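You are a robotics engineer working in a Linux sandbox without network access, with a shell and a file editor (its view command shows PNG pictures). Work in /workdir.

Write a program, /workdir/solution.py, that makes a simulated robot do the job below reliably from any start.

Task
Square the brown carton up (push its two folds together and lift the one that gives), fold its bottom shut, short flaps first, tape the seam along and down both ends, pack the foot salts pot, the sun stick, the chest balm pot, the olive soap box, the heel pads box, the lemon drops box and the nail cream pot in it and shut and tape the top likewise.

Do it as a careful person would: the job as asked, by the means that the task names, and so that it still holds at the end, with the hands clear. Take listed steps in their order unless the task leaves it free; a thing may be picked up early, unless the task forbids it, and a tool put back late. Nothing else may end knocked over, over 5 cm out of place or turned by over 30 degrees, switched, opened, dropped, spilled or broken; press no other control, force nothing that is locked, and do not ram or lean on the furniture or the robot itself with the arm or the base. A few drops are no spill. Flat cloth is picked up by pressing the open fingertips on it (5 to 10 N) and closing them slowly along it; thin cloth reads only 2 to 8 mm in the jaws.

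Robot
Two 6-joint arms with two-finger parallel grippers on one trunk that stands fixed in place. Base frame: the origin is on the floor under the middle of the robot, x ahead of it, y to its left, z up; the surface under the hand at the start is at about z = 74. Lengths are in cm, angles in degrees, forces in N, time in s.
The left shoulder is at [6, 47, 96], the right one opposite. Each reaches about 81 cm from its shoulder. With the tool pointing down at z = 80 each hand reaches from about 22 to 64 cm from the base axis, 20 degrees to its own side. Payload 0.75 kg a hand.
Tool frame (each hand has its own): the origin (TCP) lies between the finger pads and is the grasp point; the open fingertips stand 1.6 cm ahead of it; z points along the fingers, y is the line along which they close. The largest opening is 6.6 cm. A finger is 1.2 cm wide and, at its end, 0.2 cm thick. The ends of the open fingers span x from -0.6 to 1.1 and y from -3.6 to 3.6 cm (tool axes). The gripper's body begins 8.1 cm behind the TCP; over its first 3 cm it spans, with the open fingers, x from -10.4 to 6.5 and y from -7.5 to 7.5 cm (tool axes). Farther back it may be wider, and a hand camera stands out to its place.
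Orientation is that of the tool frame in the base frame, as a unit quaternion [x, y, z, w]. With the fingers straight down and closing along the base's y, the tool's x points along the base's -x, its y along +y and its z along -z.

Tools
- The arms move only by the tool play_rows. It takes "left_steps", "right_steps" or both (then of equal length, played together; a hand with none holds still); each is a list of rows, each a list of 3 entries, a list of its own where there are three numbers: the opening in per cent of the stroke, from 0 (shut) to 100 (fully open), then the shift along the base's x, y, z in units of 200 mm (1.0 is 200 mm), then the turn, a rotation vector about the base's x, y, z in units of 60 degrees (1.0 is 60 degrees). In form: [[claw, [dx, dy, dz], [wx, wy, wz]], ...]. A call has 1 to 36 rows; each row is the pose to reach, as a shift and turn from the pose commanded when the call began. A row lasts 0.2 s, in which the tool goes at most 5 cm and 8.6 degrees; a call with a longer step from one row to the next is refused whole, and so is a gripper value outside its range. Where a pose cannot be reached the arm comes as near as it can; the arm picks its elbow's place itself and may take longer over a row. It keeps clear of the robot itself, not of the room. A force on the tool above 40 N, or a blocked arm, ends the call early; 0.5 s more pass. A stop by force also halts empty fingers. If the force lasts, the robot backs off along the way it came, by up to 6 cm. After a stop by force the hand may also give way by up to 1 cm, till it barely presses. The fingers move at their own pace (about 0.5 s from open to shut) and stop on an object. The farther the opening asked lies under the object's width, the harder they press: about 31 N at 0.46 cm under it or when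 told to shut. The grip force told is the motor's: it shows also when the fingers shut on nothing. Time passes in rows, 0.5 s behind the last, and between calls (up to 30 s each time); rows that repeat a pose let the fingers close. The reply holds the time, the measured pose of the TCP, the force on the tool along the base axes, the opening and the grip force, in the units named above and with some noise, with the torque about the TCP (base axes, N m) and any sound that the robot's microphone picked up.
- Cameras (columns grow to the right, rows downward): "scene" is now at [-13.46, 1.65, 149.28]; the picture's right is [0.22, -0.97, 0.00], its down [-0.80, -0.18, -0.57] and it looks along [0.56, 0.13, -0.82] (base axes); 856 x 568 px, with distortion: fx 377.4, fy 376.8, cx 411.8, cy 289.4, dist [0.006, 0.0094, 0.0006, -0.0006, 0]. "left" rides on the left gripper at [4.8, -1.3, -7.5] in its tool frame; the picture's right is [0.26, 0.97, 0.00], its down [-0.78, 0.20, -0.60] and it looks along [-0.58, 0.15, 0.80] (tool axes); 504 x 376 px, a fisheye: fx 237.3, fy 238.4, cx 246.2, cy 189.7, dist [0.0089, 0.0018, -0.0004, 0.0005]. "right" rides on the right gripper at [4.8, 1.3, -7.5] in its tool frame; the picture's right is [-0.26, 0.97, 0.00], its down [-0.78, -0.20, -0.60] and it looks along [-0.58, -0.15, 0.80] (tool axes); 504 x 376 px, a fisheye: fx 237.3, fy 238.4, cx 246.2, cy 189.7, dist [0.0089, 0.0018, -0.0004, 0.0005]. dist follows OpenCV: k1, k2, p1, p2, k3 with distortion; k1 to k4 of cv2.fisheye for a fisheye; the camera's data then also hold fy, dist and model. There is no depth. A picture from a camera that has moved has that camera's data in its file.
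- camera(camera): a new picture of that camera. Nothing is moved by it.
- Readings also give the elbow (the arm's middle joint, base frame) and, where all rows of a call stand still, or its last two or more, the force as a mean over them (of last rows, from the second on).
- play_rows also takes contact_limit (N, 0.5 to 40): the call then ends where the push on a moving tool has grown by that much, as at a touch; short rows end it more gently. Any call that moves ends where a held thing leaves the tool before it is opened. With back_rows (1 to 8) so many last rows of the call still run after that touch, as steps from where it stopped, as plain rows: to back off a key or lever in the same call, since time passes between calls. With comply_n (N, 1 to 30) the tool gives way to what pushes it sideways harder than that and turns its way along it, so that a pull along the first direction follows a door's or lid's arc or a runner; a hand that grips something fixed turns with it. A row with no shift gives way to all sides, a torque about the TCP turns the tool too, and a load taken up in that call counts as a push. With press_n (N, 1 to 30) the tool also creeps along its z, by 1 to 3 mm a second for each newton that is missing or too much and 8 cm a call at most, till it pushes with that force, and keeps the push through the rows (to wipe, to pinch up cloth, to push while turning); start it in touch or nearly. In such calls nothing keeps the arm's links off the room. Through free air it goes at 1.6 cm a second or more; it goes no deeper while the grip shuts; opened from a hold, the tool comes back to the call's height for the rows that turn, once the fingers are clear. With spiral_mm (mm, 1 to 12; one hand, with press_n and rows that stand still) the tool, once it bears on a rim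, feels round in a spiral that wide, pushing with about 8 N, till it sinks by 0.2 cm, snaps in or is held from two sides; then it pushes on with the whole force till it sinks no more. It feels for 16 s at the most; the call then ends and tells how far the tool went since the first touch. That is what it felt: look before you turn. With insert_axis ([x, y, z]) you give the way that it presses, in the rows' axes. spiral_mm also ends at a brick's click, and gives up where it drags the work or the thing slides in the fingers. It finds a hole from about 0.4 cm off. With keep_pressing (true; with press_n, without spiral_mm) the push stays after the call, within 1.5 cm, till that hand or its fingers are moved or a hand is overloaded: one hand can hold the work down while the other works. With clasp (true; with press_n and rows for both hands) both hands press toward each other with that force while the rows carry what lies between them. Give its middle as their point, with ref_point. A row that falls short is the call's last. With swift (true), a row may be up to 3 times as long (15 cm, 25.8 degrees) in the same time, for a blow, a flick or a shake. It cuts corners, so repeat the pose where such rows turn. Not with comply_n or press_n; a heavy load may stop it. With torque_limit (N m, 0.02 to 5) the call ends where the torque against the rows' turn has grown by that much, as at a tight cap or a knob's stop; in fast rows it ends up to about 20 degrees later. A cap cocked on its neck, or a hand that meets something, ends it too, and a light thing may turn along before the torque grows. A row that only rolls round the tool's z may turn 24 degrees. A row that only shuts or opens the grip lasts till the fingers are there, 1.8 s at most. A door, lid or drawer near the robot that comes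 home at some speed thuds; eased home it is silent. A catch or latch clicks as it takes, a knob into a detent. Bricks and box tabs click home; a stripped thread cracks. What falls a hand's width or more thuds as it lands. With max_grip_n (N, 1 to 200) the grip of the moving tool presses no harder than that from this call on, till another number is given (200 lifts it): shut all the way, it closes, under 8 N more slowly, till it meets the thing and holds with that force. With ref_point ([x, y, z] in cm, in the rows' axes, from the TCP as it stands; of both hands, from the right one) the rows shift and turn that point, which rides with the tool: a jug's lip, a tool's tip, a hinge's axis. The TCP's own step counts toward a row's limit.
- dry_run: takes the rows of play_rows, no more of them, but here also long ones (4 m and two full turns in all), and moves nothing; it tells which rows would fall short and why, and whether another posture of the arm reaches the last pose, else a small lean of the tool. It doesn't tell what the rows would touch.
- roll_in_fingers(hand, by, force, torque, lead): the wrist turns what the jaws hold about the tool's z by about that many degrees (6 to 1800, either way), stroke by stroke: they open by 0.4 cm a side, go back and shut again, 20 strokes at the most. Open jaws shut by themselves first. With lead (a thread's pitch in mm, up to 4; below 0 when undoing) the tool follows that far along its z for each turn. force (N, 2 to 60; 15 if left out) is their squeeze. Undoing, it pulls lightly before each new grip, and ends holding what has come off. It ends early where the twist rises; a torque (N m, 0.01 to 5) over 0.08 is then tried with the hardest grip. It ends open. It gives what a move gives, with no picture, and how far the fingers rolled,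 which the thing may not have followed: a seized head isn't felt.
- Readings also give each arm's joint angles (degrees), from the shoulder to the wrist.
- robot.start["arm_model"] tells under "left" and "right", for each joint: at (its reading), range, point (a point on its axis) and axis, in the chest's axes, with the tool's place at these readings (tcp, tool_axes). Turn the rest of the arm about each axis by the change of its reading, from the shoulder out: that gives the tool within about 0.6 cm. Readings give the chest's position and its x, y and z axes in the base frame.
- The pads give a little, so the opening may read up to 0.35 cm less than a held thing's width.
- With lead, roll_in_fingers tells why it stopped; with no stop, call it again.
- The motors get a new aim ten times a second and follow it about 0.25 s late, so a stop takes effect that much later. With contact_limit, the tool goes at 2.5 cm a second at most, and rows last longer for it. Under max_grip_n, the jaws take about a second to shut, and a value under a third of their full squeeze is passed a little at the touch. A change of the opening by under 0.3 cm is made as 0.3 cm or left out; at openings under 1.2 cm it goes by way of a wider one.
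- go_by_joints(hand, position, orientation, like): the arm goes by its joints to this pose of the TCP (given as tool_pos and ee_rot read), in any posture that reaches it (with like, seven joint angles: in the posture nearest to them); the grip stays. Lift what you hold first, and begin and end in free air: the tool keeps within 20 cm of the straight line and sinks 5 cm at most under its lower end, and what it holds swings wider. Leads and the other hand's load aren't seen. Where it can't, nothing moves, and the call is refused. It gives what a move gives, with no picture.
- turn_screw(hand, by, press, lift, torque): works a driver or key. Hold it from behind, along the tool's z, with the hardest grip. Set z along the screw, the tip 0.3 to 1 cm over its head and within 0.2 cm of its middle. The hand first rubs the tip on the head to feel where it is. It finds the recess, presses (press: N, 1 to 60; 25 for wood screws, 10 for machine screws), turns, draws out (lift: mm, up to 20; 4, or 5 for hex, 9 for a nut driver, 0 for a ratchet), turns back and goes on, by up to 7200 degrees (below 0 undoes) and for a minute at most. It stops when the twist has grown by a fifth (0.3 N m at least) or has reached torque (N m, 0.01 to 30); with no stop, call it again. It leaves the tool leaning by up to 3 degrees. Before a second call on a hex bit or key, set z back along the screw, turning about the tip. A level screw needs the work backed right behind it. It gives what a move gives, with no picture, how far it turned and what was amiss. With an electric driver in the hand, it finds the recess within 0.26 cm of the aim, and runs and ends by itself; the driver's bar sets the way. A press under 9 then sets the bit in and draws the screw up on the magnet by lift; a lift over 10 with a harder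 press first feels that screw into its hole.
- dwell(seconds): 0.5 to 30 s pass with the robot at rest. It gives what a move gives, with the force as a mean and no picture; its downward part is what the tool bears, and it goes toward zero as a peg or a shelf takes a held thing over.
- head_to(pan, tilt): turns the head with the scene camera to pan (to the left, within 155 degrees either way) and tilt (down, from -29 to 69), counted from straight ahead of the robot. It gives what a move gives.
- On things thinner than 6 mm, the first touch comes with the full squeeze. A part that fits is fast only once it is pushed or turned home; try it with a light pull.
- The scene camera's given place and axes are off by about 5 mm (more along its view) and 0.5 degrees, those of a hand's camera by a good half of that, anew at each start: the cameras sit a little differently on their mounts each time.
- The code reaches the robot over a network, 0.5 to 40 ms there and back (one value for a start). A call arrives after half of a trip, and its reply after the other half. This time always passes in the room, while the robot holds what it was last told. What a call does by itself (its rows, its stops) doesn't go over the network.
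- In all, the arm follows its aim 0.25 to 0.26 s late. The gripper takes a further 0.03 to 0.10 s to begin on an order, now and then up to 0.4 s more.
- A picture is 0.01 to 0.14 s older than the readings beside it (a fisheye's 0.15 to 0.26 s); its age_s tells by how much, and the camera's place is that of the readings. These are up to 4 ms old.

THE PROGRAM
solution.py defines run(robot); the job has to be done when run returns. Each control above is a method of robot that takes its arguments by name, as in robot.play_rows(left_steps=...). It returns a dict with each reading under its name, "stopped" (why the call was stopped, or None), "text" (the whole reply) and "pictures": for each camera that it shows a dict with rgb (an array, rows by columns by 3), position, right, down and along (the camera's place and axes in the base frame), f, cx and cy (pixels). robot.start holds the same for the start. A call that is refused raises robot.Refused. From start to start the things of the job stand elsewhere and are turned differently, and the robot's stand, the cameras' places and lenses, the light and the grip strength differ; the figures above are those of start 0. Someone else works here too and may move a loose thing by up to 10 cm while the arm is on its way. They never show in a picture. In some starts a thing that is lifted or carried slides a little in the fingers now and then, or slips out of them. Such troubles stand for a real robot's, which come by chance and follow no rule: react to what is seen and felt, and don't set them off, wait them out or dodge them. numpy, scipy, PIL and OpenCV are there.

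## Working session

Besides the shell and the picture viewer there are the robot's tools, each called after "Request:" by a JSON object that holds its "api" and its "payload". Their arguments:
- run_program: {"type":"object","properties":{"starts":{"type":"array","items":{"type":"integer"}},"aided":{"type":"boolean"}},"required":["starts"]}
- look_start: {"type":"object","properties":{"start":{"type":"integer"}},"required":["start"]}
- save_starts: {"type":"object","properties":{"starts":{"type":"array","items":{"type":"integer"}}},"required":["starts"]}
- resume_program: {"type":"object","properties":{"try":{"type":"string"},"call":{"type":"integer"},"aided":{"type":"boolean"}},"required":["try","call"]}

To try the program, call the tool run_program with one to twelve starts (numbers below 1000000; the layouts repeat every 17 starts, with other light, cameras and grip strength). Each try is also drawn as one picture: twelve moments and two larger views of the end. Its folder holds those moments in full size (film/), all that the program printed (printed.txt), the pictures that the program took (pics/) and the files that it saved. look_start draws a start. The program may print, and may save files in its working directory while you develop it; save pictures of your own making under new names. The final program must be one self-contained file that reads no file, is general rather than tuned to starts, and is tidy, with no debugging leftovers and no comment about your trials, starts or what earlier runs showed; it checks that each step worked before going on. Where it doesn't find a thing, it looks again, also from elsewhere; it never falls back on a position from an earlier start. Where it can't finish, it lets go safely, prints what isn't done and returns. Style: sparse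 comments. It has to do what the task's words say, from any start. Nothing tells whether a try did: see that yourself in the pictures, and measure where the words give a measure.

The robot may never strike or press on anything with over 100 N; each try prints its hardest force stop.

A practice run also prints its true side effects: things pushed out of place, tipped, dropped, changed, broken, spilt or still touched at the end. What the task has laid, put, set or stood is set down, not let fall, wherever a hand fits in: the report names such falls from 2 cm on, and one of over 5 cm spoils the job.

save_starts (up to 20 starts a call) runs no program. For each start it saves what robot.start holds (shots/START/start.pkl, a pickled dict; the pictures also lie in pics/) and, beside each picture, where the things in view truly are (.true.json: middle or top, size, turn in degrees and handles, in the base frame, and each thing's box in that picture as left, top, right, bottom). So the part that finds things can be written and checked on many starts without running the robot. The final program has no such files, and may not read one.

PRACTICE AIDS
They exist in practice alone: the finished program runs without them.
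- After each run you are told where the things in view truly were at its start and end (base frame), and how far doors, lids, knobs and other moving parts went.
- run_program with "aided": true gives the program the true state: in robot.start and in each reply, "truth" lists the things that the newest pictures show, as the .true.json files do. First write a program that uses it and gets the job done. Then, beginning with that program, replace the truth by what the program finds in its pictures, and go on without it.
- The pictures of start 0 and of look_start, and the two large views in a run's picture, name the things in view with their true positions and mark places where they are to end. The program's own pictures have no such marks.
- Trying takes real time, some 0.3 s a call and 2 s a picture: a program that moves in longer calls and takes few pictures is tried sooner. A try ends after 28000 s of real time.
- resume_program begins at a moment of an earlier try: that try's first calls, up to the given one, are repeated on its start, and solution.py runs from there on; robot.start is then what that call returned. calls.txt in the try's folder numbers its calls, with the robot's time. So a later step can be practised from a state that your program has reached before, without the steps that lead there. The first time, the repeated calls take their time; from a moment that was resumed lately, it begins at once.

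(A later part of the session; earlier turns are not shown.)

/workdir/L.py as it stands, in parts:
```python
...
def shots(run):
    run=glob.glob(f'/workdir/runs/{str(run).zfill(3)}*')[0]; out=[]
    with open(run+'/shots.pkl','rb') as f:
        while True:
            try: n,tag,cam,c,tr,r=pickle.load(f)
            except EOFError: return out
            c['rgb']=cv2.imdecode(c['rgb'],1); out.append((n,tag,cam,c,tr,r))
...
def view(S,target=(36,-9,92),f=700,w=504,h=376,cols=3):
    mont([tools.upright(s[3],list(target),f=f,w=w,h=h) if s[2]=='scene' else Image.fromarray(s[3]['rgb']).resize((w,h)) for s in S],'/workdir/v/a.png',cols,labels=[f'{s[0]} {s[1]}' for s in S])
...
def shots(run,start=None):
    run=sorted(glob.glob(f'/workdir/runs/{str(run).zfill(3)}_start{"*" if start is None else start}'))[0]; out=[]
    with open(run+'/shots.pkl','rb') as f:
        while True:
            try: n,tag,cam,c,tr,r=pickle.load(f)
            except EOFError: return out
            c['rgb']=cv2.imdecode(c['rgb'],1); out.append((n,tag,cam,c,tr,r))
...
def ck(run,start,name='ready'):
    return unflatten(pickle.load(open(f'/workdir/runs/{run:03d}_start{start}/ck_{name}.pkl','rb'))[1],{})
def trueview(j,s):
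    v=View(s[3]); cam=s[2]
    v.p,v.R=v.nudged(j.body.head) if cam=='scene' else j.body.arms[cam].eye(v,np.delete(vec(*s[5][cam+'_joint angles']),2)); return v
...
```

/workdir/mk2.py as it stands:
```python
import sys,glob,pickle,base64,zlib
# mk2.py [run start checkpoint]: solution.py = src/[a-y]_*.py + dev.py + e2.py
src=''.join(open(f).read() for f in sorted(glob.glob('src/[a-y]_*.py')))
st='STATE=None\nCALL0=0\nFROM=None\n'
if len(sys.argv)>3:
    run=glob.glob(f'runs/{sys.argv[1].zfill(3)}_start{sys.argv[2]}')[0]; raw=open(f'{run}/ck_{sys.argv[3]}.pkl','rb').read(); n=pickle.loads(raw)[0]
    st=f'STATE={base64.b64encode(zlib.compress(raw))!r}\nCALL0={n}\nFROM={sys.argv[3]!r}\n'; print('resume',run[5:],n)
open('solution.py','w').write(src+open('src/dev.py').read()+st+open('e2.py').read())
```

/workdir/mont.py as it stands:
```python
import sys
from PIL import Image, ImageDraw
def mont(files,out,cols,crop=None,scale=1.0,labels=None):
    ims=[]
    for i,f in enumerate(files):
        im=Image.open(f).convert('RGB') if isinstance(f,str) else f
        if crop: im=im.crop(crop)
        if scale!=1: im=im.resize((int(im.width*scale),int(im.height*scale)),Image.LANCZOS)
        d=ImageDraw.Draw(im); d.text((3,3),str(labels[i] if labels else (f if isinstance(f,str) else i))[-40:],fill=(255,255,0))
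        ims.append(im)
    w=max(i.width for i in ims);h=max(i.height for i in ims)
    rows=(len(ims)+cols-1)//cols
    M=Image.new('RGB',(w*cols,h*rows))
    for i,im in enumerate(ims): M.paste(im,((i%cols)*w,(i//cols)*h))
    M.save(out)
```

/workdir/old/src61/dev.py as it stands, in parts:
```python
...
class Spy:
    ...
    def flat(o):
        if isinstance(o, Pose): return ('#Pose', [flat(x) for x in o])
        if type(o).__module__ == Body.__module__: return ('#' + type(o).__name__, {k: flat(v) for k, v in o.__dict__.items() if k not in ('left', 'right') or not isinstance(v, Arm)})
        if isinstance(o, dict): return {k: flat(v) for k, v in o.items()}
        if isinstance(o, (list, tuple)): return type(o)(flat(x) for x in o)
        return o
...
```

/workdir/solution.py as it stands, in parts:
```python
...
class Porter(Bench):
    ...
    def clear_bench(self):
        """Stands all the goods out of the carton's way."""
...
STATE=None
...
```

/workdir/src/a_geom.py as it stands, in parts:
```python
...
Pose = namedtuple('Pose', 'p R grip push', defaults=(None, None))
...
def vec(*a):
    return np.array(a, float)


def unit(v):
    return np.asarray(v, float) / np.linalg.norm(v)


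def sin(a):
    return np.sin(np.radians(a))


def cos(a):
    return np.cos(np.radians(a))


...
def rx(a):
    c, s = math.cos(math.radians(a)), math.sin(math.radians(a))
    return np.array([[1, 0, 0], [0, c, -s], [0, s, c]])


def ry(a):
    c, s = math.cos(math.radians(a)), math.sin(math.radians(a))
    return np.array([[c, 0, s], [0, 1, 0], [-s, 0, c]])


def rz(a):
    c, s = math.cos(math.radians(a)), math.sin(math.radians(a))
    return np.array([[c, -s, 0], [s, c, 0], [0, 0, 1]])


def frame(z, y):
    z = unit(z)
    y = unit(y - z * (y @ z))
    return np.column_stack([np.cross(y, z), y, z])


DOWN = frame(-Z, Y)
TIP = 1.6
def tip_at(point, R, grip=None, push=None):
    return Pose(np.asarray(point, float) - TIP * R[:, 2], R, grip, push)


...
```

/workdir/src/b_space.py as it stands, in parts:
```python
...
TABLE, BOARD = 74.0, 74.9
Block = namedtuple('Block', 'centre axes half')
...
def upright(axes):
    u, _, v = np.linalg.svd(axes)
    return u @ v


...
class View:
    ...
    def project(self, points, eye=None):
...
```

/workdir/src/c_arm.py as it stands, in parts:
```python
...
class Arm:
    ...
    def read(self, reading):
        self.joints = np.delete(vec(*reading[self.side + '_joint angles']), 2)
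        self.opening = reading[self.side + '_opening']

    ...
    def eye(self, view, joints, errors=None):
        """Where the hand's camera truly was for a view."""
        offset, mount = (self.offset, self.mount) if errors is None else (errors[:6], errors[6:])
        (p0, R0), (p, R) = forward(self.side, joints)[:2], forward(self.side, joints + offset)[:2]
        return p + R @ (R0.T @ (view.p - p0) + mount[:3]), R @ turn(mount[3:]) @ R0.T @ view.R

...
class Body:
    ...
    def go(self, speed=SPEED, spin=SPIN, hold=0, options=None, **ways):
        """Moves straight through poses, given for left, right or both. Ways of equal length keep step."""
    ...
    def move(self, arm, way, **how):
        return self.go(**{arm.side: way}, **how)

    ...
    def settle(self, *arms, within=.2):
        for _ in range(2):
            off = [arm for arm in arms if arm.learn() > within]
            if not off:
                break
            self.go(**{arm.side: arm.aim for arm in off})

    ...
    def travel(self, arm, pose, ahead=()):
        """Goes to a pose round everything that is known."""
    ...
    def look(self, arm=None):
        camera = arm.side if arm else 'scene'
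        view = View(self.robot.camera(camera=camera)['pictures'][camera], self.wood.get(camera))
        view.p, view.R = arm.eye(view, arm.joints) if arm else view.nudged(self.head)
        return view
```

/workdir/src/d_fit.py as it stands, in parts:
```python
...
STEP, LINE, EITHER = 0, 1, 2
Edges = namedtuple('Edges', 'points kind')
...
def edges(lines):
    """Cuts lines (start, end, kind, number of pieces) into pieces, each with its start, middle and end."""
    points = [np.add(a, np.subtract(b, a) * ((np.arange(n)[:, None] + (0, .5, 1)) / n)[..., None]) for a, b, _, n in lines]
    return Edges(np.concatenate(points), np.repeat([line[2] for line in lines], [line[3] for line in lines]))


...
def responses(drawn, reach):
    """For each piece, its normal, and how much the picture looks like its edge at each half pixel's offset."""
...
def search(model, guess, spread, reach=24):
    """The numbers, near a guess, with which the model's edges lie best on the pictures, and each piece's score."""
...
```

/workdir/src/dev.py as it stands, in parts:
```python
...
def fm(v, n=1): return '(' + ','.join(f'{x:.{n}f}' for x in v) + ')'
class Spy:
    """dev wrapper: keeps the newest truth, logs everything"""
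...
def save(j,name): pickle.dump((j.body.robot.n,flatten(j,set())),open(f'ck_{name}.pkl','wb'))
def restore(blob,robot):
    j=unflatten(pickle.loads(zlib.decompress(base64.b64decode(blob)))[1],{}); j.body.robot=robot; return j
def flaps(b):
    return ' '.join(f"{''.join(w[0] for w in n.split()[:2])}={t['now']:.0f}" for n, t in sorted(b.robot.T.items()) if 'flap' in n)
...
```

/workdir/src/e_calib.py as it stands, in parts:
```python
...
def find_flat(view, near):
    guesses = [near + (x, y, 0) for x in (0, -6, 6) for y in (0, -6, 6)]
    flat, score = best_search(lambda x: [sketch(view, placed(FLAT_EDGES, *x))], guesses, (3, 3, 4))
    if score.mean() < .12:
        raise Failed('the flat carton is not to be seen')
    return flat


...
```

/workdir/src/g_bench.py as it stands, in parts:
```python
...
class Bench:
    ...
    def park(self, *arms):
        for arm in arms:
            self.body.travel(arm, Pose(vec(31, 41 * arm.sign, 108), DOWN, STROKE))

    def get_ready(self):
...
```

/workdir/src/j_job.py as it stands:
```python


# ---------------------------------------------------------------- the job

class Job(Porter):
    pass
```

View /workdir/v/a.png

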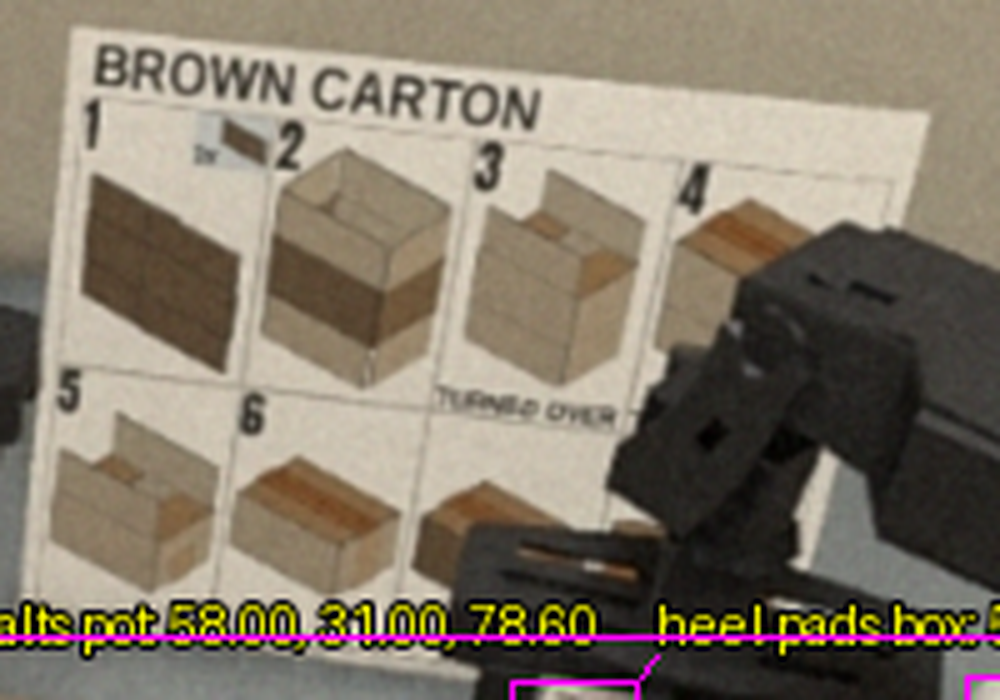

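```bash
cd /workdir && for r in 012 014; do echo "=== $r"; f=$(ls -d runs/${r}_*|head -1); awk '/^def run/{p=1} p' $f/solution.py | cut -c1-260| head -40; tail -22 $f/printed.txt | cut -c1-150; done; cat runs/024_start3/printed.txt | cut -c1-200 | head -12
```

```text
=== 012
def run(robot):
    b=Bot(robot)
    robot.head_to(pan=0,tilt=48)
    b.go(left=[([38,25,95],DOWN,0)],right=[([38,-30,95],DOWN,0)])
    al,ar,gl,gr=36,36,0.25,1.15
    RL=Rx(-al)@DOWN; RR=Rx(ar)@DOWN
    b.pic('scene'); T=truth(b)
    w=T['back wall']; yr=w['pivot'][1]; yl=yr+37; cx=w['pivot'][0]
    GL,GR=gl/.066,gr/.066
    b.go(left=[(tcp([cx,yl+2,82],RL),RL,GL)],right=[(tcp([cx,yr-2,82],RR),RR,GR)])
    b.go(left=[(tcp([cx,yl+2,74.2+.3*gl],RL),RL,GL)],right=[(tcp([cx,yr-2,74.2+.3*gr],RR),RR,GR)],v=1.5)
    for d,up in ((0.5,0),(1.2,0),(1.5,2.5),(2.3,2.5),(2.6,3)):
        b.go(left=[(tcp([cx-.35*d,yl-d+.4*gl,74.6+.3*gl+.2*d],RL),RL,GL)],right=[(tcp([cx-.45*d,yr+d-.4*gr,74.5+.3*gr+.1*d+up],RR),RR,GR)],v=.4)
    say(b)
    for a in (15,25,40,55,70,85,95,105,115,125,115,105,95,85,70,55):
        t=math.radians(a); e=max(0,2-a/40)
        RL=Rx(-min(48,max(al,a-70)))@DOWN
        b.go(left=[(tcp([cx-.2*e,yl-e,74.7],RL),RL,GL)],right=[(tcp([cx-.3*e,yr+15-15*math.cos(t)+e-.3,75.2+15*math.sin(t)],RR),RR,GR)],v=.7); say(b,a)
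        if a in(40,95,125): b.pic('scene')
    b.go(right=[([cx,-30,100],RR,0)],left=[([cx,25,100],RL,0)]); b.pic('scene'); say(b)
    b.last=robot.dwell(seconds=20); say(b)
[] t13.6 l:d(0.9,2.6,-0.3) F(-4,14,6) o0.0 r:d(1.0,-2.7,-0.6) F(9,-11,-7) o0.9 | a=10 
[15] t14.5 l:d(0.3,1.7,0.2) F(-10,13,10) o0.0 r:d(0.2,-2.2,-1.0) F(-2,-10,-6) o1.0 | a=12 
[25] t15.8 l:d(0.4,1.5,0.1) F(-6,14,8) o0.0 r:d(0.3,-2.1,-0.9) F(-1,-12,-2) o1.0 | a=22 
[40] t17.5 l:d(0.4,1.3,0.2) F(-1,6,6) o0.0 r:d(0.4,-1.8,-0.7) F(-2,-8,-3) o1.0 | a=37 
[55] t19.3 l:d(0.5,1.1,0.1) F(0,5,5) o0.0 r:d(0.5,-1.5,-0.6) F(-1,-8,-1) o1.1 | a=52  C[41.5, 1.5, 75.1] y-88.0 t0
[70] t21.0 l:d(0.4,0.7,0.2) F(1,2,5) o0.1 r:d(0.1,-0.7,-0.1) F(-7,-6,-1) o1.1 | a=71  C[41.4, 1.4, 75.2] y-89.0 t1
[85] t22.7 l:d(0.3,0.5,0.2) F(5,-1,1) o0.1 r:d(-0.0,-0.6,-0.0) F(-7,-6,1) o1.1 | a=85  C[41.4, 1.4, 75.2] y-89.0 t1
[95] t24.0 l:d(0.4,0.7,0.2) F(2,3,4) o0.1 r:d(1.0,-1.8,0.0) F(-8,-12,2) o1.0 | a=92  C[42.0, 1.0, 75.2] y-86.0 t1
[105] t25.4 l:d(0.5,0.8,0.2) F(2,3,3) o0.1 r:d(1.2,-2.0,-0.2) F(-8,-14,2) o1.0 | a=128  C[41.9, -5.1, 77.6] y-87.0 t5
[115] t26.7 l:d(1.0,1.4,0.2) F(2,6,3) o0.2 r:d(0.9,-1.9,-0.4) F(-8,-14,1) o1.0 | a=131  C[41.9, -2.4, 76.9] y-89.0 t7
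[125] t28.0 l:d(1.4,2.0,0.1) F(2,9,2) o0.1 r:d(1.7,-2.4,-0.0) F(-8,-18,5) o1.0 | a=135  C[43.1, -1.0, 76.8] y-88.0 t9
[115] t29.4 l:d(0.9,1.6,0.1) F(-0,7,4) o0.1 r:d(1.0,-1.0,-1.3) F(10,4,-2) o1.1 | a=135  C[42.3, -1.8, 76.9] y-89.0 t9
[105] t30.7 l:d(0.9,1.5,0.2) F(0,5,5) o0.1 r:d(0.7,-0.6,-1.2) F(10,5,-3) o1.1 | a=129  C[41.8, -2.8, 77.0] y-90.0 t8
[95] t32.0 l:d(0.6,1.2,0.2) F(0,4,5) o0.1 r:d(0.1,-0.0,-0.8) F(9,6,-2) o1.1 | a=115  C[41.1, -2.6, 75.8] y-87.0 t3
[85] t33.4 l:d(0.4,0.9,0.2) F(1,3,4) o0.2 r:d(-0.0,0.4,-0.4) F(8,6,-1) o1.1 | a=106  C[40.4, -3.1, 75.2] y-83.0 t2
[70] t35.1 l:d(0.0,0.7,0.2) F(0,3,4) o0.2 r:d(-0.2,0.8,0.7) F(4,4,7) o1.2 | a=99  C[38.7, -4.5, 75.1] y-72.0 t0
[55] t36.8 l:d(-0.1,0.7,0.2) F(-2,3,4) o0.2 r:d(0.9,0.7,2.6) F(4,1,24) o1.3 | a=86  C[38.7, -4.5, 75.1] y-72.0 t0
STOP stopped in row 7 (right hand): the held thing left the tool; the commanded pose is now the
[] t39.0 l:d(0.0,0.0,0.0) F(-0,1,1) o0.0 r:d(0.0,0.0,0.0) F(-0,0,0) o0.0 | a=73  C[38.1, -11.1, 75.1] y-80.0 t0
[] t59.6 l:d(0.1,-0.0,0.0) F(-1,1,0) o0.0 r:d(0.0,0.0,-0.0) F(0,1,1) o0.0 | a=73  C[38.1, -11.1, 75.1] y-80.0 t0
=== 014
def run(robot):
    b=Bot(robot); b.pic('scene')
    GL,GR=.25/.066,1.15/.066; b.grip={'left':GL,'right':GR}
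    RR=Rx(36)@DOWN; RL=Rx(-36)@DOWN
    cx=41.2; yr=-24.5; yl=yr+37
    b.cmd['left']=(tcp([cx-.3,yl-1.6,74.7],RL),RL); t=math.radians(15)
    b.cmd['right']=(tcp([cx-.5,yr+15-15*math.cos(t)+1.3,75.2+15*math.sin(t)],RR),RR)
    L=[];R=[]
    for a in (25,40,55,70,80,90,97):
        t=math.radians(a); e=max(0.3,1.8-a/40); sh=14*(a-15)/82
        L.append((tcp([cx-.2*e,yl-e-sh,74.7],RL),RL,GL)); R.append((tcp([cx-.3*e,yr+15-15*math.cos(t)+e-.3-sh,75.2+15*math.sin(t)],RR),RR,GR))
    for l,r in zip(L,R): b.go(left=[l],right=[r],v=1.); say(b)
    b.pic('scene')
    yb=yr+15-14
    def arc(a,r=15): t=math.radians(a); return tcp([cx,yb-r*math.cos(t),75.2+r*math.sin(t)],RR)
    b.go(right=[(arc(97,13.7),RR,GR)]); say(b,'press')
    b.go(left=[(b.cmd['left'][0]+A(0,10,5),RL,GL),(b.cmd['left'][0]+A(0,22,22),RL,GL)]); say(b,'left away'); b.pic('scene')
    for a in (110,125,140,150):
        b.go(right=[(arc(a,13.7),RR,GR)],v=1); say(b,a)
    b.pic('scene')
    b.go(right=[(arc(a,14.5),RR,GR) for a in (140,125,110,100,90,80,70)],v=1.5); say(b,'back')
    b.go(right=[(arc(70,25),RR,GR)]); b.pic('scene'); say(b)
[] t15.7 l:d(1.3,2.3,0.2) F(-7,14,9) o0.1 r:d(0.2,-1.3,-0.7) F(0,-6,-7) o1.0 | a=14 
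[] t17.0 l:d(2.0,2.9,0.2) F(-6,16,10) o0.1 r:d(0.3,-1.3,-0.8) F(-1,-7,-5) o1.0 | a=14 
[] t18.1 l:d(2.6,3.2,0.2) F(-5,14,9) o0.1 r:d(0.3,-1.4,-0.8) F(-1,-6,-4) o1.1 | a=31 
[] t19.2 l:d(2.3,2.6,0.3) F(-5,17,12) o0.1 r:d(0.1,-0.7,-0.7) F(0,-2,-6) o1.1 | a=61 
[] t20.2 l:d(2.1,2.3,0.2) F(-5,11,5) o0.1 r:d(0.2,-0.6,-0.5) F(-0,-3,-2) o1.1 | a=74 
[] t21.1 l:d(2.1,2.3,0.3) F(-5,13,8) o0.1 r:d(0.1,-0.5,-0.2) F(-0,-2,0) o1.1 | a=85 
[] t22.0 l:d(2.3,2.5,0.3) F(-9,20,10) o0.1 r:d(0.4,-1.2,0.0) F(-6,-9,4) o1.0 | a=89 
[press] t22.8 l:d(2.3,2.5,0.2) F(-8,18,9) o0.1 r:d(0.7,-1.0,1.3) F(-3,-10,15) o1.1 | a=90  C[42.6, -11.1, 75.2] y-92.0 t1
[left away] t25.5 l:d(0.1,-0.1,-1.1) F(1,-0,-4) o0.2 r:d(0.7,-0.4,1.3) F(1,-4,10) o1.2 | a=92  C[42.5, -11.1, 75.1] y-91.0 t0
[110] t26.8 l:d(0.1,-0.1,-1.0) F(2,-1,-5) o0.2 r:d(0.7,0.0,1.5) F(-1,-1,11) o1.2 | a=105  C[42.5, -11.1, 75.1] y-91.0 t0
[125] t28.1 l:d(0.1,-0.1,-0.9) F(1,-2,-4) o0.2 r:d(-0.1,0.2,0.9) F(-5,-2,5) o1.2 | a=126  C[41.4, -12.6, 75.1] y-90.0 t0
[140] t29.5 l:d(0.1,-0.1,-0.9) F(1,-0,-5) o0.2 r:d(0.6,-0.2,1.8) F(-9,-10,20) o1.1 | a=135  C[42.1, -12.2, 75.1] y-90.0 t0
STOP stopped in row 3 (right hand): the force on the tool passed its limit at 40 N (the reading
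[150] t31.1 l:d(0.0,0.0,0.0) F(-1,0,-1) o0.2 r:d(0.0,0.0,0.0) F(-1,-1,1) o1.1 | a=135  C[43.1, -10.7, 75.1] y-91.0 t0
[back] t34.8 l:d(0.0,0.0,0.0) F(-1,0,-0) o0.2 r:d(0.3,0.4,0.7) F(2,-1,7) o1.2 | a=75  C[42.0, -12.6, 75.1] y-90.0 t0
[] t36.1 l:d(0.0,0.0,0.0) F(-1,-0,-1) o0.2 r:d(0.0,0.3,-0.5) F(1,0,-5) o1.1 | a=74  C[42.0, -12.6, 75.1] y-90.0 t0
 right min (37,3,87,-132,38,-29) max (76,24,135,14,75,74)
[pre] t87.3 r:d(0.1,-0.8,0.9) F(-0,-4,5) o4.0 | a=83  C[41.5, -5.6, 75.1] y-90.0 t0
[at] t88.8 r:d(0.0,-0.7,0.7) F(-3,-6,4) o4.0 | a=83  C[41.5, -5.6, 75.1] y-90.0 t0
[pinch] t90.3 r:d(0.0,-0.5,0.7) F(-3,-5,6) o0.3 | a=83  C[41.6, -5.6, 75.2] y-90.0 t0
[45] t94.3 r:d(-0.0,-0.7,-0.6) F(-2,-2,-5) o0.2 | a=82  C[34.6, -4.9, 85.7] y-104.0 t45
[90] t96.7 r:d(0.0,-0.6,0.6) F(-3,-2,-0) o0.2 | a=82 bb=-2 C[33.8, -2.2, 89.6] y-119.0 t87
[yaw] t99.6 r:d(-0.2,-0.6,0.2) F(-5,-7,-4) o0.2 | a=82 bb=-2 C[40.4, 1.0, 89.2] y-178.0 t86
[down] t101.4 r:d(0.0,-0.4,1.1) F(1,2,5) o0.2 | a=82  C[40.8, 1.7, 87.7] y-179.0 t90
[free] t104.5 r:d(0.0,-0.5,-0.6) F(1,1,-5) o3.3 | a=82  C[40.7, 1.7, 87.5] y-179.0 t90
{'back bottom flap': ([39.0, -13.5, 96.4], 0.9), 'right bottom flap': ([28.6, -6.2, 96.0], 0.0), 'back wall': ([39.0, -13.6, 87.5], 97.8), 'right wall': ([28.6, -6.2, 87.5], 82.2), 'front bottom flap'
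```

View /workdir/runs/064_start2/film.png

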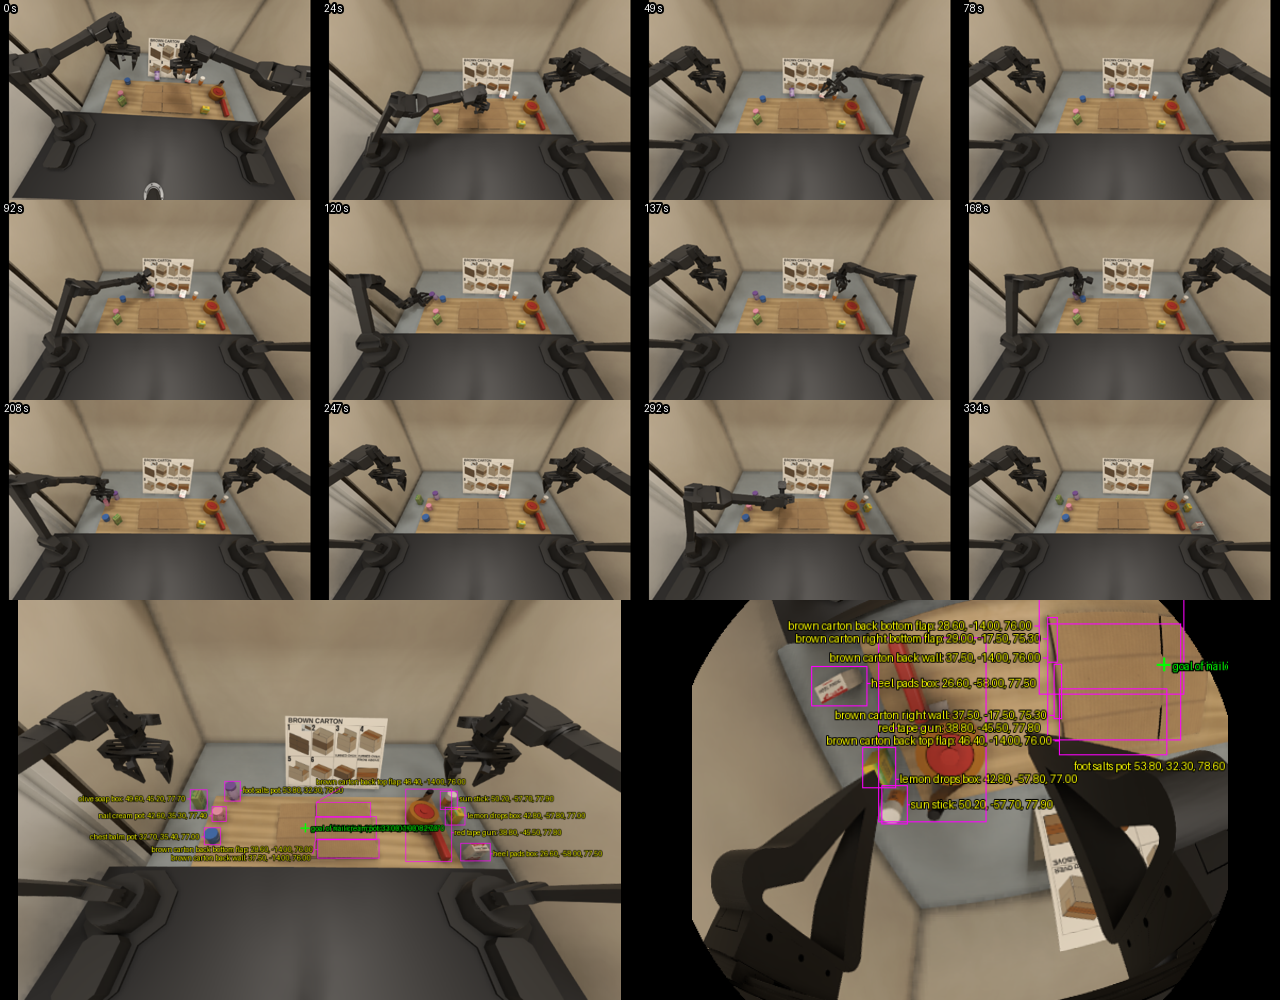

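```bash
cd /workdir && cat > src/f_shell.py <<'E'


# ---------------------------------------------------------------- the carton's shape, and finding it in pictures

WIDE, LONG, FLAP = 7.7, 11.2, 7.65
FAR, LEFT, NEAR, RIGHT = range(4)
HINGES = vec(5.09, 4.68, 5.09, 4.68)
PLATFORM = vec((18.8, -99, 83.3), (18.8, 99, 83.3), (-50, 99, 83.3), (-50, -99, 83.3))


def hidden(points, eye, panels):
    """Which points lie behind any of these rectangles."""
    corner, u, v = panels[:, 0], panels[:, 1] - panels[:, 0], panels[:, 3] - panels[:, 0]
    normal, rays = np.cross(u, v), points - eye
    t = ((corner - eye) * normal).sum(1) / (rays @ normal.T + 1e-9)
    hit = eye + t[..., None] * rays[:, None] - corner
    inside = [np.abs((hit * side).sum(2) / (side * side).sum(1) - .5) < .5 for side in (u, v)]
    return (inside[0] & inside[1] & (t > 0) & ((1 - t) * np.linalg.norm(rays, axis=1)[:, None] > .7)).any(1)


class Carton:
    """x runs across the seam, y along it, z out of the end that is worked on. Flaps count inward from upright."""

    def __init__(self, stance, x, y, yaw, skew=0, flaps=(0, 0, 0, 0)):
        self.stance, self.numbers = stance, vec(x, y, yaw, skew, *flaps)
        self.place, self.yaw, self.skew, self.flaps = self.numbers[:2], yaw, skew, self.numbers[4:]
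        self.R = rz(yaw) @ ry(-90 * (stance == 'lying'))
        self.centre = vec(x, y, BOARD + {'lying': .2 + WIDE * cos(skew), 'bottom up': 12.75, 'upright': 5.25}[stance])
        self.top = self.centre + HINGES[LEFT] * self.R[:, 2]

    def at(self, pose):
        """The true pose for one that is given from the middle between the short flaps' hinges."""
        return Pose(self.top + self.R @ pose.p, self.R @ pose.R, pose.grip, pose.push and (self.R @ pose.push[0], pose.push[1]))

    @functools.cached_property
    def panels(self):
        """The corners of the four flaps, the four walls and, while they are open, the other end's flaps."""
        start = vec((1, -1), (1, 1), (-1, 1), (-1, -1)) @ vec((WIDE * cos(self.skew), -WIDE * sin(self.skew), 0), (0, LONG, 0))
        end = np.roll(start, -1, 0)
        along = (end - start) / np.linalg.norm(end - start, axis=1)[:, None]
        up = np.outer(HINGES, Z)
        a, b = start + along * INSET[:, None], end - along * INSET[:, None]
        out = FLAP * (np.outer(cos(self.flaps), Z) + sin(self.flaps)[:, None] * np.cross(Z, along))
        panels = [(a + up, b + up, b + up + out, a + up + out), (start - up, end - up, end + up, start + up)]
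        if self.stance != 'upright':
            panels.append((a - up, b - up, b - up - FLAP * Z, a - up - FLAP * Z))
        return self.centre + np.concatenate([np.stack(corners, 1) for corners in panels]) @ self.R.T

    def block(self):
        corners = (self.panels.reshape(-1, 3) - self.centre) @ self.R
        low, high = corners.min(0) - .2, corners.max(0) + .2
        return Block(self.centre + self.R @ (low + high) / 2, self.R, (high - low) / 2)

    def blocks(self):
        blocks = []
        for a, b, c, d in self.panels:
            blocks.append(Block((a + c) / 2, frame(d - a, b - a), vec(.2, math.dist(a, b) / 2, math.dist(a, d) / 2)))
        return blocks


INSET = vec(.2, .5, .2, .5)
E
cat > src/i_fold.py <<'E'


# ---------------------------------------------------------------- squaring and folding

FOLD_A, FOLD_B, FOLD_C = 18.5, -3.5, -18.4


class Folder(Porter):
    def note_carton(self, carton):
        self.carton = carton
        self.body.things['carton'] = carton.block()

    def both(self, way, **how):
        """Moves both hands; the way is a function of the arm."""
        return self.body.go(**{arm.side: way(arm) for arm in (self.left, self.right)}, **how)

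    def open_out(self, fork):
        """Pushes the two folds together and swings the one that gives up and over."""
        body, F = self.body, rz(self.flat[2])

        def tips(k, y, z, inward=0, up=0):
            grip = .25 if k > 0 else fork
            point = F @ (0, y + k * .4 * (grip + .4), z + .3 * (grip + .4)) + (*self.flat[:2], BOARD)
            return tip_at(point, F @ rx(-36 * k) @ DOWN, grip, (F @ (0, -k * inward, up), TIP * Z))

        def swing(angle, radius, inward=0, up=0):
            return tips(-1, FOLD_B - radius * cos(angle), radius * sin(angle), inward, up)

        edge = {1: FOLD_A, -1: FOLD_C}
        over = [swing(a, 15, f, u) for a, f, u in ((8, 13, 6), (15, 10, 3), (25, 8, 2), (40, 6, 0), (55, 5, 0), (70, 4, 0), (85, 3, -2))]
        on = [swing(a, 15, 0, -8) for a in (95, 110, 120, 130)]
        back = [swing(a, 15, 0, -4) for a in (120, 110, 100, 90)] + [swing(88, 17.5), swing(75, 21)]
        for arm in (self.left, self.right):
            k = arm.sign
            body.travel(arm, tips(k, edge[k] + 2 * k, 4), [tips(k, edge[k], 0)] + (over + on) * (k < 0))
        body.settle(self.left, self.right)
        self.both(lambda arm: [tips(arm.sign, edge[arm.sign] + 1.8 * arm.sign, 0, 0, -4)], speed=1.2); self.dev('down')
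        self.both(lambda arm: [tips(arm.sign, edge[arm.sign], 0, f, -4) for f in (2, 13)], speed=.4); self.dev('push')
        for pose in over:
            body.go(left=tips(1, FOLD_A, 0, -pose.push[0] @ F[:, 1] * -1, -4), right=pose, speed=.7); self.dev('over')
        body.go(left=tips(1, FOLD_A + 1, 0), right=on[0], speed=1)
        body.move(self.left, [tips(1, FOLD_A + 8, 4), tips(1, FOLD_A + 14, 22)]); self.dev('left away')
        body.move(self.right, on[1:], speed=1); self.dev('on')
        body.move(self.right, back, speed=1); self.dev('back')
        self.note_carton(Carton('lying', *(F @ (0, 7.5, 0))[:2] + self.flat[:2], self.flat[2], 5))
E
sed -i 's/class Job(Porter)/class Job(Folder)/' src/j_job.py
cat >> src/dev.py <<'E'
def tcart(T):
    """true state from the truth list: walls and flaps"""
    s=''
    for n in ('left wall','right wall'):
        if n in T: s=f"a={T[n]['now']:.0f}"; break
    else:
        if 'back wall' in T: s=f"a={180-T['back wall']['now']:.0f}"
    s+=' '+' '.join(f"{''.join(w[0] for w in n.split()[:2])}={t['now']:.0f}" for n,t in sorted(T.items()) if 'flap' in n and abs(t['now'])>1.5)
    if 'brown carton' in T: t=T['brown carton']; s+=f" C{t['centre']} y{t['yaw']} t{t['tilt']}"
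    return s
def dev(j,tag,cam='scene'):
    r=j.body.robot; r.tag=tag; r.camera(camera=cam)
    print(r.n,tag,*[f"{a.side[0]}{fm(a.pose.p-a.aim.p)}o{a.opening:.1f}" for a in (j.left,j.right)],tcart(r.T),*j.body.sounds); j.body.sounds=[]
Job.dev=dev
E
cat > e2.py <<'E'
def run(robot):
    robot=Spy(robot)
    if STATE: j=restore(STATE,robot)
    else: j=Job(robot); j.get_ready(); save(j,'ready'); j.clear_bench(); save(j,'clear')
    b=j.body; j.flat=find_flat(j.look(),j.flat); print(j.flat)
    j.open_out(1.15); j.park(j.left,j.right); j.dev('free'); save(j,'open'); print(len(robot.T),list(robot.T))
E
python mk2.py 64 2 clear
```

```text
resume 064_start2 229
```

Request:
{"api": "resume_program", "payload": {"try": "064_start2", "call": 229, "aided": true}}

```text
start 2: the program ran to its end; ended at 375 s after 37 calls; force stops 0; side effects: none; picture: runs/066_start2/film.png
truly, at the start (base frame, cm): foot salts pot middle [58.5, 2.2, 77.9], turned 83.0 degrees; brown carton inside top [33.0, 1.0, 82.7], turned -90.0 degrees; sun stick middle [53.9, -34.2, 78.8], turned -14.0 degrees; chest balm pot middle [51.5, 26.4, 77.0], turned 97.0 degrees; olive soap box middle [30.3, 26.1, 78.6], turned 143.0 degrees; heel pads box middle [57.8, -24.8, 77.2], turned -108.0 degrees; lemon drops box middle [27.2, -32.7, 77.9], turned -98.0 degrees; nail cream pot middle [37.4, 28.8, 77.4], turned -21.0 degrees; brown carton back wall middle [37.5, -14.0, 76.0], turned to 178.0 degrees (shut 90.0, open 0.0); brown carton back bottom flap middle [28.6, -14.0, 76.0], turned to 0.0 degrees (shut 90.0, open 0.0); packing board middle [37.5, -6.5, 74.4], turned -90.0 degrees; brown carton back top flap middle [46.4, -14.0, 76.0], turned to 0.0 degrees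 (shut 90.0, open 0.0); brown carton front bottom flap middle [28.6, 1.0, 75.1], turned to 0.0 degrees (shut 90.0, open 0.0); brown carton left wall middle [37.5, 4.5, 75.7], turned to 2.0 degrees (shut 90.0, open 0.0); brown carton left bottom flap middle [29.0, 4.5, 75.7], turned to 0.0 degrees (shut 90.0, open 0.0); brown carton front top flap middle [46.4, 1.0, 75.1], turned to 0.0 degrees (shut 90.0, open 0.0)
truly, at the end (base frame, cm): brown carton middle [36.1, -2.5, 75.1], turned -89.0 degrees; foot salts pot middle [53.8, 32.3, 78.6], turned 47.0 degrees; brown carton inside top [31.7, -2.5, 82.7], turned -89.0 degrees; sun stick middle [50.2, -57.7, 77.9], turned -104.0 degrees; chest balm pot middle [32.7, 35.4, 77.0], turned -173.0 degrees; olive soap box middle [49.6, 45.2, 77.7], turned 180.0 degrees; heel pads box middle [26.6, -58.0, 77.5], turned 93.0 degrees; lemon drops box middle [42.8, -57.8, 77.0], turned -180.0 degrees; nail cream pot middle [42.6, 35.3, 77.4], turned 159.0 degrees; red tape gun middle [38.9, -45.5, 77.8], turned 0.0 degrees; brown carton right bottom flap middle [27.8, -14.9, 82.6], turned to -0.0 degrees (shut 90.0, open 0.0); brown carton right wall middle [36.3, -14.8, 82.7], turned to 81.3 degrees (shut 90.0, open 0.0); brown carton right top flap middle [44.8, -14.7, 82.6], turned to -0.0 degrees (shut 90.0, open 0.0); brown carton back bottom flap middle [27.3, -4.8, 90.3], turned to 0.0 degrees (shut 90.0, open 0.0); brown carton back wall middle [36.2, -4.7, 90.3], turned to 98.7 degrees (shut 90.0, open 0.0); brown carton left wall middle [36.0, 7.6, 82.7], turned to 81.3 degrees (shut 90.0, open 0.0)
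truly, parts that move: brown carton back wall turns from 90 (shut) to 0 (open) degrees: 178 at the start, 45 to 178 on the way, 98.7 at the end; brown carton back bottom flap turns from 90 (shut) to 0 (open) degrees: 0 at the start, 0 to 0 on the way, 0 at the end; brown carton back top flap turns from 90 (shut) to 0 (open) degrees: 0 at the start, 0 to 0 on the way, 0 at the end; brown carton front bottom flap turns from 90 (shut) to 0 (open) degrees: 0 at the start, 0 to 0 on the way, 0 at the end; brown carton left wall turns from 90 (shut) to 0 (open) degrees: 2 at the start, 2 to 96.4 on the way, 81.3 at the end; brown carton left bottom flap turns from 90 (shut) to 0 (open) degrees: 0 at the start, 0 to 0 on the way, 0 at the end; brown carton front top flap turns from 90 (shut) to 0 (open) degrees: 0 at the start, 0 to 0.2 on the way, 0.2 at the end; brown carton left top flap turns from 90 (shut) to 0 (open) degrees: 0 at the start, 0 to 0 on the way, 0 at the end
[36.95 -6.41  0.91]
238 down l(-0.6,0.4,-0.0)o0.1 r(-0.3,-0.3,-0.1)o1.1 a=2 
240 push l(-0.1,-0.3,0.2)o0.0 r(0.5,-0.4,-0.1)o1.0 a=2 
242 over l(0.1,-0.2,0.2)o0.0 r(1.3,0.4,1.8)o1.1 a=18  C[38.0, 1.0, 75.2] y-89.0 t0
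244 over l(0.2,-0.2,0.0)o0.1 r(1.1,0.4,1.3)o1.1 a=23  C[38.0, 0.9, 75.1] y-89.0 t0
246 over l(0.2,-0.1,0.0)o0.1 r(0.5,0.4,0.7)o1.1 a=31  C[37.8, 0.9, 75.1] y-90.0 t0
248 over l(0.2,-0.2,-0.0)o0.1 r(0.1,0.2,0.1)o1.2 a=44  C[37.6, 0.8, 75.1] y-91.0 t0
250 over l(0.1,-0.2,-0.0)o0.1 r(0.1,0.4,0.1)o1.2 a=60  C[37.6, 0.7, 75.1] y-91.0 t0
252 over l(0.1,-0.2,-0.0)o0.1 r(0.1,0.5,0.1)o1.2 a=74  C[37.6, 0.6, 75.3] y-91.0 t1
254 over l(0.1,-0.1,-0.1)o0.0 r(0.2,-0.1,-0.4)o1.2 a=87  C[37.5, 0.6, 75.2] y-92.0 t0
257 left away l(-0.4,-0.1,-0.4)o0.2 r(0.2,-0.3,-0.6)o1.4 a=97  C[37.5, 0.6, 75.1] y-92.0 t0
259 on l(-0.4,-0.0,-0.2)o0.2 r(0.2,-1.2,-1.2)o1.3 a=135  C[37.1, -1.0, 75.1] y-90.0 t0
261 back l(-0.3,-0.1,-0.1)o0.2 r(-0.1,0.2,-0.8)o1.2 a=81  C[36.1, -2.5, 75.1] y-89.0 t0
266 free l(0.1,-0.2,-0.4)o6.6 r(0.0,0.1,-0.5)o6.6 a=81  C[36.1, -2.5, 75.1] y-89.0 t0
16 ['brown carton', 'foot salts pot', 'inside', 'sun stick', 'chest balm pot', 'olive soap box', 'heel pads box', 'lemon drops box', 'nail cream pot', 'red tape gun', 'right bottom flap', 'right wall', 'right top flap', 'back bottom flap', 'back wall', 'left wall']
```

```bash
cd /workdir && cat >> L.py <<'E'
def crop(v,c,half=24,ppc=12):
    a=unit(c-v.p); r=unit(np.cross(a,Z)); d=np.cross(a,r); n=int(2*half*ppc); t=(np.arange(n)-n/2)/ppc
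    P=c+t[None,:,None]*r+t[:,None,None]*d; uv=v.project(P).astype(np.float32)
    im=cv2.remap(v.rgb,uv[...,0],uv[...,1],cv2.INTER_CUBIC)
    def to(px):
        R=v.rays(px.reshape(-1,2)); W=v.p+R*(((c-v.p)@a)/(R@a))[:,None]-c
        return np.column_stack([W@r,W@d])*ppc+n/2
    return im,to
def sheet(run,start,tags=None,ck_=None,c=None,cols=4,half=22,ppc=8,cam=None,out='v/a.png'):
    S=[s for s in shots(run,start) if (tags is None or s[0] in tags or s[1] in tags) and (cam is None or s[2]==cam)]
    n=int(2*half*ppc)
    ims=[Image.fromarray(crop(View(s[3]),vec(*(c or (37,-6,86))),half,ppc)[0]) if s[2]=='scene' else Image.fromarray(s[3]['rgb']).resize((n,n*3//4)) for s in S]
    mont(ims,out,cols,labels=[f'{s[0]} {s[1]}' for s in S])
E
python - <<'E'
from L import *
sheet(66,2,[238,240,242,248,257,259,261,266],c=(37,-5,82),half=23,ppc=8)
E
```

```text
(no output)
```

View /workdir/v/a.png

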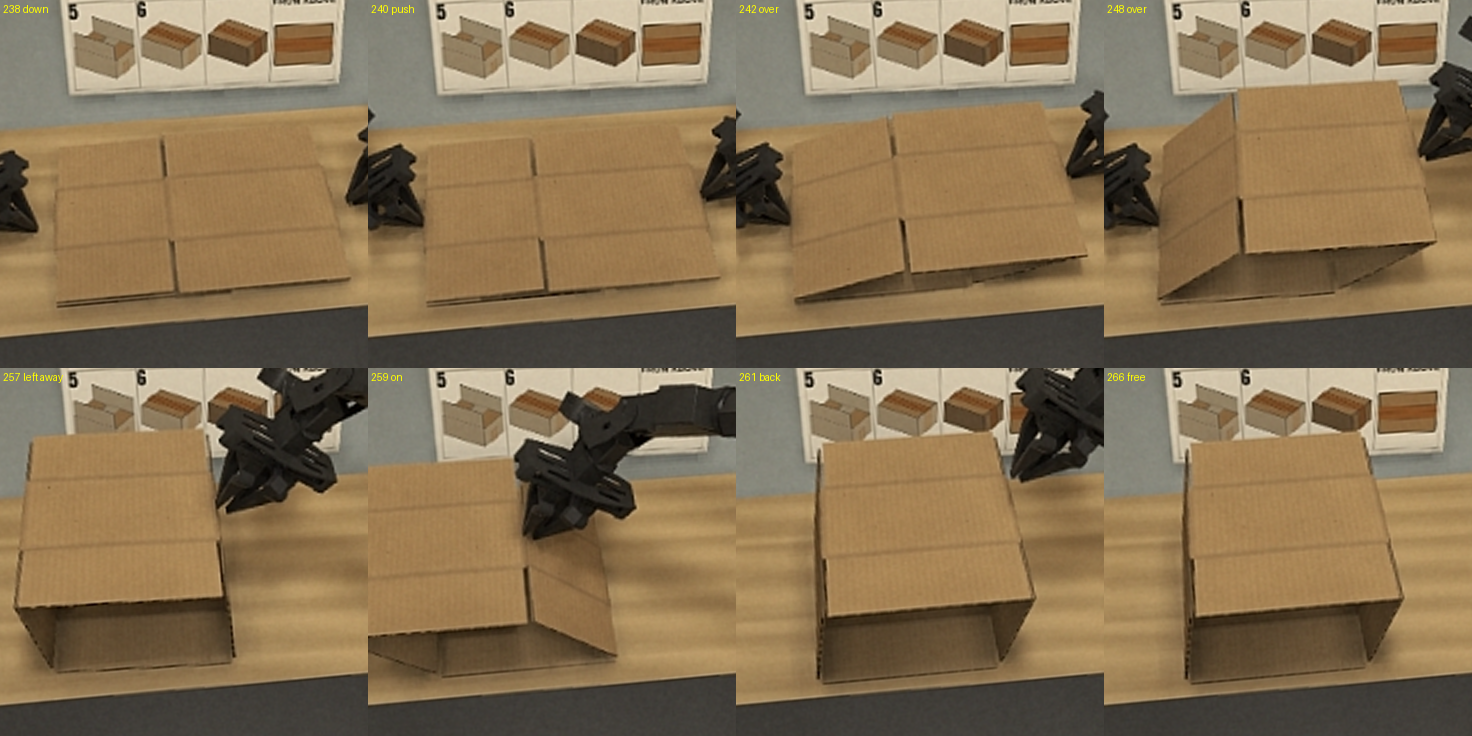

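```bash
cd /workdir && python - <<'E'
s=open('src/f_shell.py').read()
s=s.replace('''

INSET = vec(.2, .5, .2, .5)
''','''
    def sketch(self, view, flaps=range(4)):
        """Its edges as a view shows them, with those of these flaps only."""
        blend, panel, kind = outline(len(self.panels))
        points = np.einsum('npc,ncx->npx', blend, self.panels[panel])
        shown = ~hidden(points[:, 1], view.p, np.vstack([self.panels, [PLATFORM]])) & ((panel > 3) | np.isin(panel, flaps))
        return sketch(view, Edges(points, kind), shown)

    def changed(self, by):
        x, y, yaw, skew, *flaps = self.numbers + by
        return Carton(self.stance, x, y, yaw, skew, flaps)

    def likeness(self, views):
        return sum(cv2.blur(responses(self.sketch(view), 2)[1], (3, 1))[:, 2:7].max(1).sum() for view in views)

    def fitted(self, views, spread, flaps=range(4), reach=24):
        """The carton near this one that suits the views best, and the share of its edges that they show."""
        free = np.flatnonzero(spread)

        def model(x):
            carton = self.changed(x @ np.eye(8)[free])
            return [carton.sketch(view, flaps) for view in views]

        x, score = search(model, np.zeros(len(free)), vec(*spread)[free], reach)
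        return self.changed(x @ np.eye(8)[free]), score.sum()


@functools.cache
def outline(count):
    """The pieces of the edges of so many panels: how each is blended from its panel's corners, the panel, the kind."""
    corner, lines, panel = np.eye(4), [], []
    for i in range(count):
        across = 4 if i % 2 else 6
        sides = ((0, 1, across), (1, 2, 3), (2, 3, across)) if i // 4 == 1 else ((1, 2, 2), (2, 3, across), (3, 0, 2))
        lines += [(corner[a], corner[b], EITHER, n) for a, b, n in sides]
        panel += [i] * sum(n for _, _, n in sides)
    blend, kind = edges(lines)
    return blend, np.array(panel), kind
''').replace("HINGES = vec(5.09, 4.68, 5.09, 4.68)","HINGES, INSET = vec(5.09, 4.68, 5.09, 4.68), vec(.2, .5, .2, .5)")
open('src/f_shell.py','w').write(s)
E
cat >> L.py <<'E'
def over(c,v,half=20,ppc=12,centre=None):
    im,to=crop(v,c.centre if centre is None else centre,half,ppc); d=c.sketch(v); sc=responses(d,2)[1][:,2:7].max(1)
    for p,sh,s in zip(d.pixels,d.shown,sc):
        if sh:
            m=to(p[1])[0]; cv2.circle(im,(int(m[0]*4),int(m[1]*4)),7,(0,255,0) if s>.25 else (255,0,255),-1,cv2.LINE_AA,2)
    return Image.fromarray(im)
E
cat > c16.py <<'E'
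from L import *
import time
j=ck(66,2,'open'); S=shots(66,2); ims=[]
for s in S:
    if s[0] in (248,257,259,266):
        v=trueview(j,s); t=time.time(); r=[]
        for sk in (0,-40,40):
            c,sc=Carton('lying',37,1,0,sk).fitted([v],(3,3,5,12,0,0,0,0)); r.append((sc,c))
        print(s[0],[f'{sc:.0f}' for sc,c in r]); sc,c=max(r,key=lambda r:r[0]); print(c.numbers,c.panels[6].mean(0),time.time()-t,tcart({t['name'].replace('brown carton ',''):t for t in s[4]})); ims.append(over(c,v))
mont(ims,'v/a.png',4,scale=.8)
E
OMP_NUM_THREADS=1 python c16.py
```

```text
248 ['21', '24', '54']
[37.17 -4.42 -0.63 45.69  0.    0.    0.    0.  ] [37.23  1.09 75.1 ] 0.11241936683654785 a=44  C[37.6, 0.8, 75.1] y-91.0 t0
257 ['58', '58', '49']
[37.05  1.66 -1.35 -6.55  0.    0.    0.    0.  ] [37.03  0.79 75.1 ] 0.11045098304748535 a=97  C[37.5, 0.6, 75.1] y-92.0 t0
259 ['25', '46', '26']
[ 36.67   4.35   0.37 -44.65   0.     0.     0.     0.  ] [36.7  -1.06 75.1 ] 0.1210939884185791 a=135  C[37.1, -1.0, 75.1] y-90.0 t0
266 ['61', '30', '61']
[35.77 -3.46  0.57  7.41  0.    0.    0.    0.  ] [35.76 -2.47 75.1 ] 0.12494802474975586 a=81  C[36.1, -2.5, 75.1] y-89.0 t0
```

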